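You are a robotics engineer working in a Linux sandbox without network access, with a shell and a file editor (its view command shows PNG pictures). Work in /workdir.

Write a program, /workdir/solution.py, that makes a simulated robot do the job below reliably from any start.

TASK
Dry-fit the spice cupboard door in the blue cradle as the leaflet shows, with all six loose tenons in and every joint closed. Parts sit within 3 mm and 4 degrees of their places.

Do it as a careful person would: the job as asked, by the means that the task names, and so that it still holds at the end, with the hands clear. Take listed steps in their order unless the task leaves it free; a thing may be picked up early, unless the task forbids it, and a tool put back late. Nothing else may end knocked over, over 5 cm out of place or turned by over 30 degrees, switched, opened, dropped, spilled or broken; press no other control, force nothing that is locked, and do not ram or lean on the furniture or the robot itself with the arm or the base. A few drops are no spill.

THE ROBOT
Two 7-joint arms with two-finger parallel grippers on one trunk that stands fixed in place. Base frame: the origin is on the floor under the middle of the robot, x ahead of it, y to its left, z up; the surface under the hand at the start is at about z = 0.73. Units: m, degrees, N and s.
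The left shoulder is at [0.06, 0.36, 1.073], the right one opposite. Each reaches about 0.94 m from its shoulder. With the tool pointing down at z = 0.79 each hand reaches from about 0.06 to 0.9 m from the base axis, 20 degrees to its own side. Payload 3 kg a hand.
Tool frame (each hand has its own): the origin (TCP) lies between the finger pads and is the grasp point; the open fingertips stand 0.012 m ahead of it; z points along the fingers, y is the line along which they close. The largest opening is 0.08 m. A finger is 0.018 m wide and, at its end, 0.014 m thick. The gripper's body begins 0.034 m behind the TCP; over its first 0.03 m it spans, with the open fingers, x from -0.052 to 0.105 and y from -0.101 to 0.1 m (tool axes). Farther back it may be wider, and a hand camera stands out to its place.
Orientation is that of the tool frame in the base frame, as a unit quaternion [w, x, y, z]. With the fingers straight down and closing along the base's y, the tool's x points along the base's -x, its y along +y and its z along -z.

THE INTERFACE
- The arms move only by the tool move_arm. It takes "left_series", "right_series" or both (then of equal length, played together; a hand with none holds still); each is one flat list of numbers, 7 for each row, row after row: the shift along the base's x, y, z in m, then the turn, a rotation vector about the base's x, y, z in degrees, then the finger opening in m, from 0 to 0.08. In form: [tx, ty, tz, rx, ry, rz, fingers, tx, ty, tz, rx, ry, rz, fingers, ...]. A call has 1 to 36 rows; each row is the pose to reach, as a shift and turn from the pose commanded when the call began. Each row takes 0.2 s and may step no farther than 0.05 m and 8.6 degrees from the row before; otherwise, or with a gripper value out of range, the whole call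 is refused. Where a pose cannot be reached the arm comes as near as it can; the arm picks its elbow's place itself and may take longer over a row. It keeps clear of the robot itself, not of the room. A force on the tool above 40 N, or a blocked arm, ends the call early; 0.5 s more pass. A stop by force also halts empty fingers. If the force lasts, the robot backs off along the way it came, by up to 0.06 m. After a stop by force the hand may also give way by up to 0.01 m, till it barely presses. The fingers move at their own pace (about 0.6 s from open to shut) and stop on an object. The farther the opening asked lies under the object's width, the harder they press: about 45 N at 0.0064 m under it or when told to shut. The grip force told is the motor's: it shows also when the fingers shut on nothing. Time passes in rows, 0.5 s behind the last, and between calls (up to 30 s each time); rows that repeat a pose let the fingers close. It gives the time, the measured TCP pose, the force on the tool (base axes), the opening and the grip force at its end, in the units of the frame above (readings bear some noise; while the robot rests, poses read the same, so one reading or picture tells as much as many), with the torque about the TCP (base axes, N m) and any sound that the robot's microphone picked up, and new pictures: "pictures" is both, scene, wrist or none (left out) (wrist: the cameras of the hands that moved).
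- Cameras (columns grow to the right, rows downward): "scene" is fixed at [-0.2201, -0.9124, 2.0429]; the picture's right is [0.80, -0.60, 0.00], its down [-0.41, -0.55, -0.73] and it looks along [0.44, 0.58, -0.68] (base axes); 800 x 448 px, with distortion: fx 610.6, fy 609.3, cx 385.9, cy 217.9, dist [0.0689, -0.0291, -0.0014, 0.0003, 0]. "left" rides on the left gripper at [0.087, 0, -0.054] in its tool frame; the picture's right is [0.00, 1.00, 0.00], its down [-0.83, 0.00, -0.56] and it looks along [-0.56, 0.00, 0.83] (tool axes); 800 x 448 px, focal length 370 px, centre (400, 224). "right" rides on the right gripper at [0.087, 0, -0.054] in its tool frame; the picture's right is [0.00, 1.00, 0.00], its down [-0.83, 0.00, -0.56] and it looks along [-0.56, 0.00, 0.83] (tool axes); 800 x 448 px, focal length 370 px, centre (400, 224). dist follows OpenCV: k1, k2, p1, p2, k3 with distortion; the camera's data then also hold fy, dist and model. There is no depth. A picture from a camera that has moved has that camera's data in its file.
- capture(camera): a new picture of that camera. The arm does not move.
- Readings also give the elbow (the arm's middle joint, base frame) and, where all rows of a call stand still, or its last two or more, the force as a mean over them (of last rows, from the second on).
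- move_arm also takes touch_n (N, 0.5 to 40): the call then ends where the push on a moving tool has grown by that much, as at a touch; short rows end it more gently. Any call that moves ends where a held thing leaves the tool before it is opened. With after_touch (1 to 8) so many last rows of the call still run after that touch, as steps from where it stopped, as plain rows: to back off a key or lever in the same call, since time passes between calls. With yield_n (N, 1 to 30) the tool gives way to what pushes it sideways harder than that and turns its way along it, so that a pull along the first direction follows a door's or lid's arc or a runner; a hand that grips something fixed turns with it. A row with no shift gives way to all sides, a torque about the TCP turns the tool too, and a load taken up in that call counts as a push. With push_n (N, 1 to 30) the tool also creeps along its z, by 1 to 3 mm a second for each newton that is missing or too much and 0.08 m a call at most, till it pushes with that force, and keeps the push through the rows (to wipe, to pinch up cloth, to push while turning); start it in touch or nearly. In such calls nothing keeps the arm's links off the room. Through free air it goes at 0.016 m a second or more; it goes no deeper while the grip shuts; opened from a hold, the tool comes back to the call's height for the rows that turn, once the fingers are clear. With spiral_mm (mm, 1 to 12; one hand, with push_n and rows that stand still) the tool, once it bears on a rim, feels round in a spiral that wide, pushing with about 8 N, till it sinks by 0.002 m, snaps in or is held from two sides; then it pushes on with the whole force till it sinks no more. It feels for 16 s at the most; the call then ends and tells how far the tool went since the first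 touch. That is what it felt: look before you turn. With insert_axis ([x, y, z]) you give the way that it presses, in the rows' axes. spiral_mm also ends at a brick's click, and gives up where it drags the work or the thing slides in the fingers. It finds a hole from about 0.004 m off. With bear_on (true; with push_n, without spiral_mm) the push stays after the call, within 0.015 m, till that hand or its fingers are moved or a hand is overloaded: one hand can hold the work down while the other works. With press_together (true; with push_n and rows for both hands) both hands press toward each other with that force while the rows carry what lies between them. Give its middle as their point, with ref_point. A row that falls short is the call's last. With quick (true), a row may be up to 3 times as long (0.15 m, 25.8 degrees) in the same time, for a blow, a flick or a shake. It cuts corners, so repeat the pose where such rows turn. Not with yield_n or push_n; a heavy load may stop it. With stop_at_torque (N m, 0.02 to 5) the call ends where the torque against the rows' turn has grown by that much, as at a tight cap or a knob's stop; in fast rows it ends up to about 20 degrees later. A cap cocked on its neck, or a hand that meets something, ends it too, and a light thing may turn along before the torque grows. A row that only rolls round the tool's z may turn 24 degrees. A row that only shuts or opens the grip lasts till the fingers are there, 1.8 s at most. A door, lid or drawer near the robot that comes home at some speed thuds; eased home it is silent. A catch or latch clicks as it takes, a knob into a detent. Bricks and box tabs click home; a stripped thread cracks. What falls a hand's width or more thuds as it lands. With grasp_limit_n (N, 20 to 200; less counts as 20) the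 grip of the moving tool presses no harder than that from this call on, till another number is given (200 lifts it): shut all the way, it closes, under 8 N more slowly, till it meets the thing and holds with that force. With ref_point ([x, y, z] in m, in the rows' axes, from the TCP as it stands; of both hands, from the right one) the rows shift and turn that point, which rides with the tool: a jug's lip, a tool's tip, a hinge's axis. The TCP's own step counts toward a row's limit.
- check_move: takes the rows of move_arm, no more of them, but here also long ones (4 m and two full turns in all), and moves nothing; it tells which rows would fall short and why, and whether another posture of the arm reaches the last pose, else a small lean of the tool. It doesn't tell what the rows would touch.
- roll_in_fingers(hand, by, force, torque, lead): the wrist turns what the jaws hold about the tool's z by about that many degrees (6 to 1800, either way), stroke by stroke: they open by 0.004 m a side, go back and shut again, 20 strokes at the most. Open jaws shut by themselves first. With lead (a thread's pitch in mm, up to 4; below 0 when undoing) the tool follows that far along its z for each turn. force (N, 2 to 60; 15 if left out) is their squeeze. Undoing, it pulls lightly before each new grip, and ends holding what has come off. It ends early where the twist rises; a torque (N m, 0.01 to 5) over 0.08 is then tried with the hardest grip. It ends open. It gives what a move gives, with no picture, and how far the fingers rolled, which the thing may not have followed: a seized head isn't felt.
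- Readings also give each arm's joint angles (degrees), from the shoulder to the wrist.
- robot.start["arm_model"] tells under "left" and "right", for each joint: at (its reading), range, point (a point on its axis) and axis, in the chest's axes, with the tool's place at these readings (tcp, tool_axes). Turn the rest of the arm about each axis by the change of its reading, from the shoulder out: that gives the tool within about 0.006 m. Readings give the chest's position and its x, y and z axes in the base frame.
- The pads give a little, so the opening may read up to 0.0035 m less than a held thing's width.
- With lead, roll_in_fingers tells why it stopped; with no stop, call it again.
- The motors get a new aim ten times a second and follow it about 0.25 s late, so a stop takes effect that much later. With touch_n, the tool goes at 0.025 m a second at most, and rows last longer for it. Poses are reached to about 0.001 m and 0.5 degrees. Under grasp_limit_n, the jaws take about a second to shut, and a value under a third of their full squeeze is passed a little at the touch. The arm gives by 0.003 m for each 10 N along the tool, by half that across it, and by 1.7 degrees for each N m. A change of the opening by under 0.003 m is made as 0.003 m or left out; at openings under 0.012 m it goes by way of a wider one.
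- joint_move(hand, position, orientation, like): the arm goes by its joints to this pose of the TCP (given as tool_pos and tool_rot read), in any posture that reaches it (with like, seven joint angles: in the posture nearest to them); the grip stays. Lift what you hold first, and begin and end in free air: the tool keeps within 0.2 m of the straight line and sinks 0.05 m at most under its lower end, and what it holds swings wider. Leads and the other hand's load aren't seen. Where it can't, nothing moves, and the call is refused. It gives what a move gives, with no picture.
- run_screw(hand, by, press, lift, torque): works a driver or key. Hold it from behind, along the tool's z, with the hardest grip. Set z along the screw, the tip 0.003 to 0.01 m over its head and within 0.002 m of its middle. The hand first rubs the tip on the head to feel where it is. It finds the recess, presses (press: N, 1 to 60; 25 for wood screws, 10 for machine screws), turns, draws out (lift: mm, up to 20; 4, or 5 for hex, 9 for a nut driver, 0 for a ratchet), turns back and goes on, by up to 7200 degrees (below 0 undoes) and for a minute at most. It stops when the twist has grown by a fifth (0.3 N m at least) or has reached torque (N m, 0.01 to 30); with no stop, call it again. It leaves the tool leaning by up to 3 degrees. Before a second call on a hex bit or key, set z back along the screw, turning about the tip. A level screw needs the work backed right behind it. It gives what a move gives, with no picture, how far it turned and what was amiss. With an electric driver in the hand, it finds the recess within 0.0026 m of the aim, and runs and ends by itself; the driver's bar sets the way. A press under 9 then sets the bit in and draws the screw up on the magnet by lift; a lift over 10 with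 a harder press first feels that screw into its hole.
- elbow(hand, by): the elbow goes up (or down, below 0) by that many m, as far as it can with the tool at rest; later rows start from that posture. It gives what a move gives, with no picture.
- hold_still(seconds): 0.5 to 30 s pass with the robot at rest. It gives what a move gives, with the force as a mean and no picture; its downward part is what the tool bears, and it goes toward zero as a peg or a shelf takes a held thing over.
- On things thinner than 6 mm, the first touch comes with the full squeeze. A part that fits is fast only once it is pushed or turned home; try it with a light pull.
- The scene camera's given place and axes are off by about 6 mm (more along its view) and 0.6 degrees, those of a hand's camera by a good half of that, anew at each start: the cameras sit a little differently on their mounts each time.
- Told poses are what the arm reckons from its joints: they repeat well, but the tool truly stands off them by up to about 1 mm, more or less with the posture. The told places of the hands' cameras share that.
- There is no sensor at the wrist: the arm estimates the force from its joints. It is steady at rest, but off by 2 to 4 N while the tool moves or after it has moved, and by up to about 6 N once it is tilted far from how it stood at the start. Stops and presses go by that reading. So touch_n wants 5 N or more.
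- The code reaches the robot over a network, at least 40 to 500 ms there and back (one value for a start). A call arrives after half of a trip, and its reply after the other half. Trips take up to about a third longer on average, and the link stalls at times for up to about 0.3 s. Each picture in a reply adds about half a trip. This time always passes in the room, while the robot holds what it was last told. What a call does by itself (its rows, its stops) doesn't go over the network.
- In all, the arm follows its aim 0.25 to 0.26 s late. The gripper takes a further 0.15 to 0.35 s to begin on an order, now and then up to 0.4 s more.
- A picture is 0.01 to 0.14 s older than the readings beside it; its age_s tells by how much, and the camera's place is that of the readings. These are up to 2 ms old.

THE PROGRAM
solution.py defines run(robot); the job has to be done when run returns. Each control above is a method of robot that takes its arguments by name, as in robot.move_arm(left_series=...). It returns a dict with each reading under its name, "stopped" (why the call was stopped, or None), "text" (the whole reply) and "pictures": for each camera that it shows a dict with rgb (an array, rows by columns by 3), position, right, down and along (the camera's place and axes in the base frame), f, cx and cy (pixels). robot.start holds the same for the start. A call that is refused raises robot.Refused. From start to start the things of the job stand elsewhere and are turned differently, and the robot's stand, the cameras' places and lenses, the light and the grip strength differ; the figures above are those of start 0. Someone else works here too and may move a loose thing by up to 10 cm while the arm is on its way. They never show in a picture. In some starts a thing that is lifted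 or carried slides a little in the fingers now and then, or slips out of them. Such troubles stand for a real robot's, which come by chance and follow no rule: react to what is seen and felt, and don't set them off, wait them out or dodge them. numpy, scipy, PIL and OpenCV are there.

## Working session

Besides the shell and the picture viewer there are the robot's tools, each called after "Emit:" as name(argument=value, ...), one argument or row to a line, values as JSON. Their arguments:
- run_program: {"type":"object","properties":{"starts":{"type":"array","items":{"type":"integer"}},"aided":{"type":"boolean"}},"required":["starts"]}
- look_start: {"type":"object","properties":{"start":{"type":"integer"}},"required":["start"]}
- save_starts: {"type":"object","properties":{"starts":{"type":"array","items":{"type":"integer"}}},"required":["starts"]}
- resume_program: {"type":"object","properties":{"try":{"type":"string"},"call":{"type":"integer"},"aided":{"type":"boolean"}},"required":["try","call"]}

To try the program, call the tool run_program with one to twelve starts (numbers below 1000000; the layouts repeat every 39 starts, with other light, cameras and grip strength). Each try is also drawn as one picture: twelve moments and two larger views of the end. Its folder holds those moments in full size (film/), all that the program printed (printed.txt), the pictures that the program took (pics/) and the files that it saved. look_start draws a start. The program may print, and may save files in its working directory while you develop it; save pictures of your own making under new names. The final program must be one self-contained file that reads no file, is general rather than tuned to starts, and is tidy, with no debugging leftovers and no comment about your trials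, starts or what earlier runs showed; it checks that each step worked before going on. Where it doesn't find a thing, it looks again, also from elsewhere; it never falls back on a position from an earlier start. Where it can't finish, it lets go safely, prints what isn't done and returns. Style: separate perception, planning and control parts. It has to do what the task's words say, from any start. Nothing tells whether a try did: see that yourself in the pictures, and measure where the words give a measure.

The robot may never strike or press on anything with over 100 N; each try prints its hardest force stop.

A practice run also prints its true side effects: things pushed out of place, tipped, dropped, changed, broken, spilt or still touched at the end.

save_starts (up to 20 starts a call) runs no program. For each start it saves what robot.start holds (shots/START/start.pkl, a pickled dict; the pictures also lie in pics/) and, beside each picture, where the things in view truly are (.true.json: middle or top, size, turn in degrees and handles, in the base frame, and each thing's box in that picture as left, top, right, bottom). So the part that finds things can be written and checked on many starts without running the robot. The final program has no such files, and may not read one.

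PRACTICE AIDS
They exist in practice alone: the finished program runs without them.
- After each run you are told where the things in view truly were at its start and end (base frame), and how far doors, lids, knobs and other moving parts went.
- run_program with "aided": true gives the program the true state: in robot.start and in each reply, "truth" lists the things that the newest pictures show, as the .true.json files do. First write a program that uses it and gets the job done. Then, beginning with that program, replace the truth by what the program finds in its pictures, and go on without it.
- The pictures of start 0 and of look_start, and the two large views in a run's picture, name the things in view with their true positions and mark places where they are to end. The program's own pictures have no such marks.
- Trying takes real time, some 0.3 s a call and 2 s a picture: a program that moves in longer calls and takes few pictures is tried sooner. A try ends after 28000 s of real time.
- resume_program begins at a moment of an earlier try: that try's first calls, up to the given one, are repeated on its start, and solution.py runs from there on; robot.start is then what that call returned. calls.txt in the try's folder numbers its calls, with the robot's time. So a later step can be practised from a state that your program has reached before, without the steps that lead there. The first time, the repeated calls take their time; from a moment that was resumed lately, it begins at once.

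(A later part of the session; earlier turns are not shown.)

View /workdir/v/a.png

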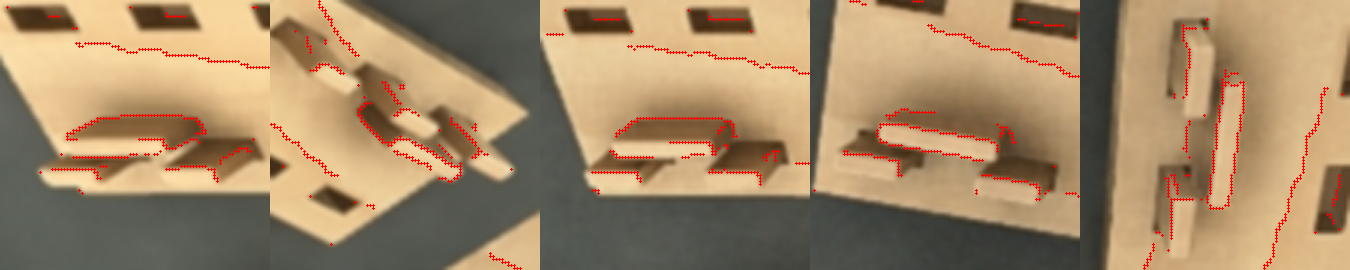

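```bash
cd /workdir; wc -l src/*.py dev/*.py dev/src_v1/*.py; cat build.sh; cat src/a_geometry.py src/b_kit.py
```

```text
   144 src/a_geometry.py
   104 src/b_kit.py
   351 src/c_fit.py
   274 src/d_find.py
   131 src/d_scene.py
   364 src/e_plan.py
   144 src/f_arm.py
   278 src/g_job.py
    11 dev/compl.py
    41 dev/exp_hand.py
    27 dev/findtest.py
   106 dev/geofit.py
    89 dev/geofit2.py
    48 dev/load.py
    11 dev/mont.py
    43 dev/padfit.py
    32 dev/plantest.py
    16 dev/rect.py
     6 dev/show.py
    10 dev/slidetest.py
   123 dev/tail.py
    18 dev/watchtest.py
    34 dev/xlib.py
   144 dev/src_v1/a_geometry.py
    96 dev/src_v1/b_kit.py
   322 dev/src_v1/c_fit.py
   233 dev/src_v1/d_find.py
   368 dev/src_v1/e_plan.py
   144 dev/src_v1/f_arm.py
   278 dev/src_v1/g_job.py
  3990 total
#!/bin/bash
cd /workdir
if [ "$1" = final ]; then cat src/*.py > solution.py; else cat src/*.py dev/tail.py > solution.py; fi
python3 -c "import ast;ast.parse(open('solution.py').read())" && wc -l solution.py
"""Dry-fit the spice cupboard door in the blue cradle, in the order of the leaflet.

The file has four parts: geometry (shapes of the kit), perception (fitting those
shapes to the hand cameras' pictures), planning (grasps, reach, clearance) and
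control (arm moves and the job itself).

Poses of things are kept in the kit frame: origin on the board under the middle
of the cradle, x away from the robot, y along the cradle to the left, z up.
Lengths are in m, angles in degrees unless a name says otherwise.
"""
import itertools

import cv2
import numpy as np
from scipy.spatial import cKDTree
from scipy.spatial.transform import Rotation

# =============================================================================
# Geometry
# =============================================================================

MM = 0.001
DEG = np.pi / 180
X, Y, Z = np.eye(3)


def rotation(rotvec):
    return Rotation.from_rotvec(np.array(rotvec, float)).as_matrix()


def rotvec_of(matrix):
    return Rotation.from_matrix(matrix).as_rotvec()


def turn(axis, degrees):
    return rotation(axis * degrees * DEG)


def unit(v):
    return v / np.maximum(np.linalg.norm(v, axis=-1, keepdims=True), 1e-12)


class Pose:
    """A rigid transform; `a @ b` chains two of them and `a(points)` maps points."""

    def __init__(self, t=(0, 0, 0), R=None):
        self.t = np.array(t, float)
        self.R = np.eye(3) if R is None else np.array(R, float)

    def __matmul__(self, other):
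        return Pose(self.R @ other.t + self.t, self.R @ other.R)

    def __call__(self, points):
        return np.asarray(points) @ self.R.T + self.t

    @property
    def inv(self):
        return Pose(-self.R.T @ self.t, self.R.T)

    @property
    def yaw(self):
        return np.arctan2(self.R[1, 0], self.R[0, 0]) / DEG

    @property
    def lean(self):
        """Angle between this pose's z axis and the vertical."""
        return np.arccos(np.clip(self.R[2, 2], -1, 1)) / DEG

    def shifted(self, by):
        return Pose(self.t + by, self.R)

    def nudged(self, step):
        """Moved by a shift and a turn (radians), both in its own axes."""
        return self @ Pose(step[:3], rotation(step[3:]))

    def step_to(self, other):
        rel = self.inv @ other
        return np.r_[rel.t, rotvec_of(rel.R)]


def upright(x, y, z, yaw=0.0):
    return Pose((x, y, z), turn(Z, yaw))


class Shape:
    """Straight edges (to match pictures) and solid boxes (for hiding and clearance).

    An edge holds its two ends, the normals of the two faces that meet there and
    its rounding radius. The builders take millimetres.
    """

    def __init__(self):
        self.edges = np.zeros((0, 4, 3))
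        self.radii = np.zeros(0)
        self.boxes = np.zeros((0, 2, 3))

    @property
    def vagueness(self):
        """How far from its place each edge may appear: rounded ones, and feet in their own shadow, the most."""
        foot = (np.abs(self.edges[:, :2, 2]).max(1) < 1.5 * MM) & (self.edges[:, 2:, 2].min(1) < -0.9)
        return 0.04 * MM + 0.12 * self.radii + 0.5 * MM * foot

    def edge(self, a, b, n1, n2, radius=0.0):
        row = [np.array(a) * MM, np.array(b) * MM, n1, n2]
        self.edges = np.concatenate([self.edges, [row]])
        self.radii = np.append(self.radii, radius * MM)

    def solid(self, xs, ys, zs):
        box = np.sort(np.array([xs, ys, zs], float), axis=1).T * MM
        self.boxes = np.concatenate([self.boxes, [box]])
        return self

    def prism(self, outline, axis, span, radius=0.0):
        """Edges of an outline, given in the two axes that follow `axis`, drawn out along it."""
        w, u, v = np.roll(np.eye(3), -axis, axis=0)
        corners = np.array([a * u + b * v for a, b in outline])
        following = np.roll(corners, -1, axis=0)
        sense = np.sign(np.cross(corners, following).sum(axis=0) @ w)
        normals = unit(np.cross(following - corners, w)) * sense
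        low, high = sorted(span)
        for i, (a, b) in enumerate(zip(corners, following)):
            self.edge(a + low * w, b + low * w, normals[i], -w, radius)
            self.edge(a + high * w, b + high * w, normals[i], w, radius)
            if np.cross(normals[i - 1], normals[i]) @ w * sense > 0:
                self.edge(a + low * w, a + high * w, normals[i - 1], normals[i], radius)
        return self

    def block(self, xs, ys, zs, radius=0.0):
        (x0, x1), (y0, y1), span = [(min(s) + radius, max(s) - radius) for s in (xs, ys, zs)]
        self.prism([(x0, y0), (x1, y0), (x1, y1), (x0, y1)], 2, span, radius)
        return self.solid(*[(min(s) + radius / 2, max(s) - radius / 2) for s in (xs, ys, zs)])

    def line(self, a, b, z):
        """An edge drawn on a level face: the top face if z is above zero, else the bottom."""
        up = Z * np.sign(z)
        self.edge((*a, z), (*b, z), up, up)

    def mouth(self, x, y, size_x, size_y, z):
        """The rim of a rectangular pocket."""
        corners = [(x + i * size_x / 2, y + j * size_y / 2) for i, j in ((-1, -1), (1, -1), (1, 1), (-1, 1))]
        for a, b in zip(corners, corners[1:] + corners[:1]):
            self.line(a, b, z)
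        return self



SIZES = {kind: np.array(size) * MM for kind, size in {
    "bottom stile": (330, 20, 45), "top stile": (330, 20, 45),
    "end rail": (48, 20, 125), "twin rail": (48, 20, 125),
    "tenon": (22, 8, 40), "panel": (104, 6, 138)}.items()}
RAILS = ("end rail", "twin rail")
GRIP_DEPTHS = {kind: 16.3 * MM if kind == "tenon" else 26 * MM for kind in SIZES}
JOINTS = (141, 0, -141)
MORTISE_LENGTH, MORTISE_WIDTH, GROOVE_WIDTH, GROOVE_DEPTH = 23, 8.5, 7, 8
BOARD_X, BOARD_Y, BOARD_THICKNESS = (-250, 130), (-460, 460), 9
TENON_POCKETS = list(itertools.product((-180, -125), (-245, -292, -339)))
PANEL_SLOTS = [(-10, -290), (50, -290)]
STILE_NOTCHES = (-190, -120)
RACK_FLOOR = 4
TABLE_HEIGHT = 0.73


def kit_shape():
    """The board with the cradle and the racks that are fixed on it."""
    kit = Shape().block((-50, 50), (-185, 185), (0, 12), 1)
    for end in (-1, 1):
        for side in (-1, 1):
            cheek = [(12, side * 10.7), (31, side * 10.7), (36, side * 13.4), (36, side * 24), (12, side * 32)]
            kit.prism(cheek, 1, (end * 80, end * 130)).solid((side * 10.7, side * 25), (end * 80, end * 130), (12, 33))
        stop = [(end * y, z) for y, z in ((166, 12), (166, 31), (170, 36), (182, 36), (182, 12))]
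        kit.prism(stop, 0, (-20, 20)).solid((-20, 20), (end * 166, end * 182), (12, 33))
        teeth = ((-215, -201), (-179, -131), (-109, -95))
        comb = [(z, x) for left, right in teeth for z, x in ((RACK_FLOOR, left), (18, left), (18, right), (RACK_FLOOR, right))]
        kit.prism([(0, -215), *comb[1:-1], (0, -95)], 1, (end * 98, end * 122))
        for xs, top in [((-215, -95), RACK_FLOOR)] + [(xs, 18) for xs in teeth]:
            kit.solid(xs, (end * 98, end * 122), (0, top))
    kit.block((-170, 10), (230, 310), (0, 32))
    for x in (-15, -80, -145):
        kit.mouth(x, 270, 22.4, 50.4, 32)
    kit.block((-28, 68), (-358, -222), (0, 28))
    for x, y in PANEL_SLOTS:
        kit.mouth(x, y, 8.4, 107, 28)
    kit.block((-200, -105), (-364, -220), (0, 19))
    for x, y in TENON_POCKETS:
        kit.mouth(x, y, 10.4, 24.4, 19)
    kit.mouth(np.mean(BOARD_X), 0, np.ptp(BOARD_X), np.ptp(BOARD_Y), 0.01)
    return kit.solid(BOARD_X, BOARD_Y, (-BOARD_THICKNESS, 0))


def stile_shape(groove_face):
    """A stile with its groove and mortises on top (1) or underneath (-1)."""
    top, floor = 22.5 * groove_face, (22.5 - GROOVE_DEPTH) * groove_face
    long, wide, groove = MORTISE_LENGTH / 2, MORTISE_WIDTH / 2, GROOVE_WIDTH / 2
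    stile = Shape().prism([(-165, -10), (165, -10), (165, 10), (-165, 10)], 2, (-22.5, 22.5))
    stile.solid((-165, 165), (-10, 10), (-top, floor))
    for side in (-1, 1):
        stile.solid((-165, 165), (side * groove, side * 10), (floor, top))
        stile.solid((side * (JOINTS[0] + long), side * 165), (-10, 10), (floor, top))
        stile.line((side * (JOINTS[0] + long), -wide), (side * (JOINTS[0] + long), wide), top)
        for joint in JOINTS:
            stile.line((joint - long, side * wide), (joint + long, side * wide), top)
        for x in (long, JOINTS[0] - long):
            stile.line((side * x, -groove), (side * x, groove), floor)
        for end in (-1, 1):
            stile.line((end * long, side * groove), (end * (JOINTS[0] - long), side * groove), top)
    return stile


def rail_shape(grooved):
    """A rail with a mortise in each end and a groove in the edges listed (1 for +x, -1 for -x)."""
    rail, outline, groove, floor = Shape(), [], GROOVE_WIDTH / 2, 24 - GROOVE_DEPTH
    for side in (1, -1):
        notch = [(24, -groove), (floor, -groove), (floor, groove), (24, groove)] if side in grooved else []
        outline += [(side * x, side * y) for x, y in [(24, -10), *notch, (24, 10)]]
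        rail.solid((-24, 24), (side * groove, side * 10), (-62.5, 62.5))
        rail.mouth(0, 0, MORTISE_LENGTH, MORTISE_WIDTH, side * 62.5)
    rail.solid((-floor if -1 in grooved else -24, floor), (-10, 10), (-62.5, 62.5))
    return rail.prism(outline, 2, (-62.5, 62.5))


def fingertip_shape():
    """The lines that a hand camera sees on its own fully open fingers, in the tool frame."""
    lines = [((41.5, 8.1), (52, 8.1)), ((41, -6.9), (49, -6.9)), ((49.1, 8.1), (49.1, -6.9)), ((53.9, 4), (54, -8))]
    fingertips = Shape()
    for side, line in itertools.product((-1, 1), lines):
        fingertips.edge(*[(9.45, side * y, z) for y, z in line], X, X)
    return fingertips


SHAPES = {
    "kit": kit_shape(), "fingertips": fingertip_shape(),
    "bottom stile": stile_shape(1), "top stile": stile_shape(-1),
    "end rail": rail_shape((1,)), "twin rail": rail_shape((1, -1)),
    "tenon": Shape().block((-11, 11), (-4, 4), (-20, 20), 2.2),
    "panel": Shape().block((-52, 52), (-3, 3), (-69, 69), 2)}
HALF_TURNS = [Pose(R=np.diag(signs)) for signs in ((1, 1, 1), (-1, -1, 1), (1, -1, -1), (-1, 1, -1))]
SYMMETRIES = {kind: HALF_TURNS[:2] if "stile" in kind else HALF_TURNS[::2] if kind == "end rail" else HALF_TURNS
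              for kind in SIZES}
"""The half turns that leave a part looking as it did."""


def bounds(kind):
    return np.array([[-SIZES[kind] / 2, SIZES[kind] / 2]])


def standing(kind, x, y, floor, yaw=90.0):
    """The pose of a part that stands on a floor; millimetres."""
    return upright(x * MM, y * MM, floor * MM + SIZES[kind][2] / 2, yaw)
```

```bash
cd /workdir; cat src/c_fit.py
```

```text
# =============================================================================
# Perception
# =============================================================================

class Body:
    """A shape at a pose: in the kit frame, or in the tool frame of the arm that is its `holder`.

    `play` tells how far, in its own axes, a touch may shift it, and `doubt` how far it may be off now.
    """

    def __init__(self, kind, pose, play=None, holder=None):
        self.kind, self.shape = kind, SHAPES[kind]
        self.put(pose, play, holder)

    def put(self, pose, play, holder=None):
        self.pose, self.play, self.doubt, self.holder = pose, play, play, holder
        self.as_put = pose

    def unsettle(self, share=1.0):
        self.doubt = np.maximum(self.doubt, share * self.play)

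    @property
    def place(self):
        """The pose in the kit frame, also while it is held."""
        return self.holder.tool @ self.pose if self.holder else self.pose


def finger_shape(gap):
    """Generous solids around both fingers, in the tool frame."""
    shape, half = Shape(), gap / MM / 2
    for side in (-1, 1):
        shape.solid((-10.5, 10.5), (side * (half + 0.8), side * (half + 17)), (-10, 14))
        shape.solid((-13, 13), (side * (half + 5), side * (half + 32)), (-40, -4))
    return shape


class Calibration:
    """What is known of one arm: its camera's true mount and where it sees the kit."""

    def __init__(self, told_mount):
        self.told_mount = told_mount
        self.start_from(Pose((0, 0, TABLE_HEIGHT + BOARD_THICKNESS * MM)))

    def start_from(self, kit):
        self.mount, self.kit = self.told_mount, kit
        self.doubt()

    def doubt(self):
        self.covariance = np.diag(np.r_[spread((3, 3, 4), 0.4), spread((8, 8, 3), (0.2, 0.2, 1.5))] ** 2)


def spread(shift_mm, turn_deg):
    """Standard deviations of the six freedoms of a pose."""
    return np.r_[np.ones(3) * shift_mm * MM, np.ones(3) * turn_deg * DEG]


ARM_ERROR = spread(0.7, 0.12)
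PITCH = 4
"""Pixels from one point to the next along a body's edges."""


class View:
    """A hand camera's picture, with the estimate of where the tool truly was."""

    def __init__(self, picture, hand, told, gap, calibration):
        self.hand, self.told, self.calibration = hand, told, calibration
        self.fingers = finger_shape(gap)
        self.image = cv2.GaussianBlur(np.asarray(picture["rgb"], np.float32), (0, 0), 0.7)
        self.height, self.width = self.image.shape[:2]
        self.focal = picture["f"]
        self.centre = np.array([picture["cx"], picture["cy"]]) - 0.5
        self.arm_error, self.doubt = Pose(), ARM_ERROR

    def follow(self, earlier):
        """Start from the arm's error in an earlier view, the more the nearer that was taken."""
        kept = np.exp(-np.sum((earlier.told.step_to(self.told) / spread(250, 50)) ** 2))
        self.arm_error = Pose().nudged(kept * Pose().step_to(earlier.arm_error))
        self.doubt = np.sqrt((kept * earlier.doubt) ** 2 + (1 - kept ** 2) * ARM_ERROR ** 2 + (0.15 * ARM_ERROR) ** 2)

    @property
    def tool(self):
        return self.calibration.kit.inv @ self.told @ self.arm_error

    @property
    def camera(self):
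        return self.tool @ self.calibration.mount

    @property
    def frame(self):
        """Maps kit poses to the arm's own readings, as they hold near this view."""
        return self.told @ self.tool.inv

    def carries(self, body):
        return body.holder is not None and body.holder.hand == self.hand

    def to_camera(self, body):
        return self.calibration.mount.inv @ body.pose if self.carries(body) else self.camera.inv @ body.place

    def pixels(self, points):
        return points[..., :2] / np.maximum(points[..., 2:], 1e-3) * self.focal + self.centre

    def colours(self, pixels):
        """Colours at an array of pixel positions of shape (rows, columns, 2)."""
        return cv2.remap(self.image, pixels.astype(np.float32), None, cv2.INTER_LINEAR)

    def open_area(self):
        """A mask of the picture that is 1 but for its border and the fingers."""
        mask = np.pad(np.ones((self.height - 8, self.width - 8), np.float32), 4)
        for box in self.fingers.boxes:
            corners = self.calibration.mount.inv(list(itertools.product(*box.T)))
            cv2.fillConvexPoly(mask, cv2.convexHull(self.pixels(corners).astype(np.int32)), 0)
        return mask


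def camera_pose(picture):
    axes = np.array([picture["right"], picture["down"], picture["along"]]).T
    return Pose(picture["position"], Rotation.from_matrix(axes).as_matrix())


def free_share(points, pose, boxes, slack=0.25 * MM):
    """What share of the way from the camera to each point (camera frame) is free of boxes that stand at `pose`."""
    origin = pose.inv.t
    rays = points @ pose.R
    rays = np.where(np.abs(rays) < 1e-9, 1e-9, rays)[:, None]
    a, b = (boxes[:, 0] + slack - origin) / rays, (boxes[:, 1] - slack - origin) / rays
    enter, leave = np.minimum(a, b).max(-1), np.maximum(a, b).min(-1)
    return np.where((enter < leave) & (leave > 0), enter, 1).min(-1, initial=1)


def edge_points(view, body):
    """Points along the edges of a body that face the camera; rounded edges count only in outline.

    Returns the points and their edges' directions in the body's frame, and the edges' numbers.
    """
    pose = view.to_camera(body)
    edges, radii = body.shape.edges, body.shape.radii
    eye = pose.inv.t
    along = unit(edges[:, 1] - edges[:, 0])
    sight = eye - edges[:, 0]
    front = (edges[:, 2:] * sight[:, None]).sum(-1) > 0
    shown = front.any(1) & ((radii == 0) | ~front.all(1))
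    outward = unit(np.cross(along, sight))
    outward *= (np.sign((outward * edges[:, 2:].sum(1)).sum(-1)) * radii)[:, None]
    a, b = pose(edges[:, 0] + outward), pose(edges[:, 1] + outward)

    wide, high = (view.centre - 6) / view.focal
    walls = np.array([[1, 0, wide], [-1, 0, wide], [0, 1, high], [0, -1, high]])
    da, db = a @ walls.T, b @ walls.T
    cut = da / np.where(np.abs(da - db) < 1e-12, 1e-12, da - db)
    first, last = np.where(da < 0, cut, 0).max(1), np.where(db < 0, cut, 1).min(1)
    shown &= ~((da < 0) & (db < 0)).any(1) & (first < last)
    a, b = a + (b - a) * first[:, None], a + (b - a) * last[:, None]
    length = np.linalg.norm(view.pixels(a) - view.pixels(b), axis=1)
    margin = np.where(radii > 0, 0, 2.5)
    counts = np.where(shown & (length > 2 * margin + 1), np.ceil((length - 2 * margin) / PITCH), 0).astype(int)

    number = np.repeat(np.arange(len(edges)), counts)
    rank = np.arange(counts.sum()) - np.repeat(np.cumsum(counts) - counts, counts)
    a, b, length, margin = a[number], b[number], length[number], margin[number]
    s = ((margin + (length - 2 * margin) * (rank + 0.5) / counts[number]) / length)[:, None]
    s = s * a[:, 2:] / (s * a[:, 2:] + (1 - s) * b[:, 2:])
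    return pose.inv(a + (b - a) * s), along[number], number


def image_normals(points, directions):
    """Unit normals, in the picture, of lines through camera-frame points."""
    return unit(np.cross(points, directions)[..., :2])


class Samples:
    """The edge points of some bodies that a view should show, with the image edges near them."""

    def __init__(self, view, bodies, others=()):
        self.view, self.bodies = view, list(bodies)
        found = [edge_points(view, body) for body in self.bodies]
        self.local, self.along, self.edge = (np.concatenate(column) for column in zip(*found))
        self.owner = np.concatenate([np.full(len(f[0]), i) for i, f in enumerate(found)])
        self.vagueness = np.concatenate([body.shape.vagueness[f[2]] for body, f in zip(self.bodies, found)])
        points = self.points()
        clear = free_share(points, view.calibration.mount.inv, view.fingers.boxes) == 1
        clear |= np.array([body.kind == "fingertips" for body in self.bodies])[self.owner]
        for body in dict.fromkeys([*self.bodies, *others]):
            clear &= free_share(points, view.to_camera(body), body.shape.boxes) == 1
        self.keep(clear)

    def keep(self, chosen):
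        self.local, self.along = self.local[chosen], self.along[chosen]
        self.edge, self.owner, self.vagueness = self.edge[chosen], self.owner[chosen], self.vagueness[chosen]
        points, directions = self.points(), self.along.copy()
        for i, body in enumerate(self.bodies):
            directions[self.owner == i] = self.along[self.owner == i] @ self.view.to_camera(body).R.T
        self.pixels, self.normals = self.view.pixels(points), image_normals(points, directions)
        self.scale = self.view.focal / points[:, 2]
        self.zoom = np.clip(0.13 / points[:, 2], 1, 2.5)

    def points(self):
        points = np.zeros_like(self.local)
        for i, body in enumerate(self.bodies):
            points[self.owner == i] = self.view.to_camera(body)(self.local[self.owner == i])
        return points

    def crowded(self):
        """Points with another, parallel edge so near that the two blur into one."""
        i, j = cKDTree(self.pixels).query_pairs(PITCH + 1, output_type="ndarray").T
        apart = np.abs(((self.pixels[i] - self.pixels[j]) * self.normals[i]).sum(1))
        parallel = np.abs((self.normals[i] * self.normals[j]).sum(1)) > 0.9
        close = parallel & (apart > 0.5) & (apart < 2.8)
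        return np.isin(np.arange(len(self.local)), np.r_[i[close], j[close]])

    def search(self, reach):
        """Find the image edges within `reach` pixels of each point, across its edge; more for near points.

        Tells whether there are points enough for that.
        """
        self.keep(~self.crowded())
        if len(self.local) < 4:
            return False
        reach = np.ceil(reach * self.zoom.max())
        offsets = np.arange(-reach - 2, reach + 2.1, 0.5)
        line = self.pixels[:, None] + offsets[:, None] * self.normals[:, None]
        tangent = (self.normals[:, ::-1] * (1, -1))[:, None]
        profile = sum(self.view.colours(line + k * tangent) for k in (-1.5, -0.5, 0.5, 1.5)) / 4
        slope = np.linalg.norm(profile[:, 3:] - profile[:, :-3], axis=-1)
        offsets = (offsets[3:] + offsets[:-3]) / 2
        level = (profile[:, 3:] + profile[:, :-3]).mean(-1) / 2
        before, here, after = slope[:, :-2], slope[:, 1:-1], slope[:, 2:]
        strongest = cv2.dilate(slope, np.ones((1, 15), np.uint8))[:, 1:-1]
        peak = (here >= before) & (here > after) & (here > 0.35 * strongest) & (here > 5)
        relative = here / (level[:, 1:-1] + 25)
        self.strength = np.where(peak, relative ** 2 / (relative ** 2 + 0.1 ** 2), 0)
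        bend = np.minimum(before - 2 * here + after, -1e-6)
        self.found = offsets[1:-1] + 0.25 * np.clip((before - after) / bend, -1, 1)
        return True

    def match(self, blur):
        """Each point's distance to its image edge, in pixels, and the trust in that match."""
        moved = ((self.view.pixels(self.points()) - self.pixels) * self.normals).sum(1)
        misses = self.found - moved[:, None]
        weights = self.strength * np.exp(-0.5 * (misses / (blur * self.zoom[:, None])) ** 2)
        total = weights.sum(1)
        return (weights * misses).sum(1) / (total + 1e-9), total / (total + 0.08)

    def jacobian(self, points, frame):
        """Pixel motion across the edges per nudge of a frame (given in camera axes) that carries them."""
        pull = np.c_[self.normals, -(self.normals * points[:, :2]).sum(1) / points[:, 2]]
        pull *= self.view.focal / points[:, 2:]
        return np.c_[pull @ frame.R, np.cross(points - frame.t, pull) @ frame.R]

    def weights(self):
        """Points of one edge err together, so a long edge counts for less than its points."""
        _, group, size = np.unique(self.owner * 1000 + self.edge, return_inverse=True, return_counts=True)
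        return 1 / (0.5 ** 2 + (0.1 ** 2 + (self.vagueness * self.scale) ** 2) * size[group])

    def evidence(self):
        """The Evidence for each body as it stands now."""
        misses, trust = self.match(0.8)
        agree = (trust > 0.5) & (np.abs(misses) < self.zoom)
        return {body: Evidence((self.owner == i).sum(), agree[self.owner == i].sum())
                for i, body in enumerate(self.bodies)}


class Evidence:
    """How many edge points of a body should show, and how many of them do."""

    def __init__(self, points=0, agreeing=0):
        self.points, self.agreeing = int(points), int(agreeing)

    def __add__(self, other):
        return Evidence(self.points + other.points, self.agreeing + other.agreeing)

    @property
    def share(self):
        return self.agreeing / max(self.points, 1)

    @property
    def weight(self):
        return self.agreeing - 0.5 * self.points

    @property
    def confirms(self):
        return self.points >= 12 and self.share >= 0.55

    @property
    def denies(self):
        return self.points >= 30 and self.share < 0.35


def narrowing(blur):
    """Two rounds of ever smaller distances, in pixels, within which edges are matched."""
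    return np.geomspace(blur, 1.2, 7), np.geomspace(1.2, 0.6, 5)


def fit_view(view, bodies, loose=(), others=(), calibrate=False, blur=2.5):
    """Adjust the view and those of the bodies that are `loose` till their edges match the picture.

    `others` only hide edges. With `calibrate`, the camera's mount and the kit's place are
    adjusted as well. Returns the Evidence for each body.
    """
    cal = view.calibration
    unknown = [(view, "arm_error")] + [(body, "pose") for body in loose]
    information = np.diag(np.concatenate([view.doubt, *(body.doubt for body in loose)]) ** -2)
    if calibrate:
        unknown += [(cal, "mount"), (cal, "kit")]
        information = np.pad(information, (0, 12))
        information[-12:, -12:] = np.linalg.inv(cal.covariance)
    priors = [getattr(*slot) for slot in unknown]

    for schedule in narrowing(blur):
        samples = Samples(view, bodies, others)
        if not samples.search(2.5 * schedule[0]):
            return {body: Evidence() for body in bodies}
        standing = np.array([not view.carries(body) for body in bodies])[samples.owner, None]
        for width in schedule:
            points = samples.points()
            columns = [-samples.jacobian(points, cal.mount.inv) * standing]
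            columns += [samples.jacobian(points, view.to_camera(body)) * (samples.owner == bodies.index(body))[:, None]
                        for body in loose]
            if calibrate:
                columns += [-samples.jacobian(points, Pose()), samples.jacobian(points, view.camera.inv) * standing]
            J = np.hstack(columns)
            misses, trust = samples.match(width)
            weighted = J.T * trust * samples.weights()
            drift = np.concatenate([prior.step_to(getattr(*slot)) for prior, slot in zip(priors, unknown)])
            covariance = np.linalg.inv(weighted @ J + information)
            step = covariance @ (weighted @ misses - information @ drift)
            for slot, part in zip(unknown, step.reshape(-1, 6)):
                setattr(*slot, getattr(*slot).nudged(part))
    if calibrate:
        cal.covariance = covariance[-12:, -12:]
    view.doubt, *doubts = np.sqrt(np.diag(covariance)).reshape(-1, 6)
    for body, doubt in zip(loose, doubts):
        body.doubt = np.maximum(doubt, 0.25 * body.play)
    return samples.evidence()


def fit_part(part, views, others=(), blur=2.5):
    """Adjust one part, within its play, to several views at once; returns the Evidence for it."""
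    prior, information = part.pose, np.diag(part.play ** -2)
    for schedule in narrowing(blur):
        sets = [Samples(view, [part], others) for view in views]
        sets = [samples for samples in sets if samples.search(2.5 * schedule[0])]
        for width in schedule:
            stiffness, pull = information, -information @ prior.step_to(part.pose)
            for samples in sets:
                J = samples.jacobian(samples.points(), samples.view.to_camera(part))
                misses, trust = samples.match(width)
                weighted = J.T * trust * samples.weights()
                stiffness, pull = stiffness + weighted @ J, pull + weighted @ misses
            part.pose = part.pose.nudged(np.linalg.solve(stiffness, pull))
    return sum((samples.evidence()[part] for samples in sets), Evidence())
```

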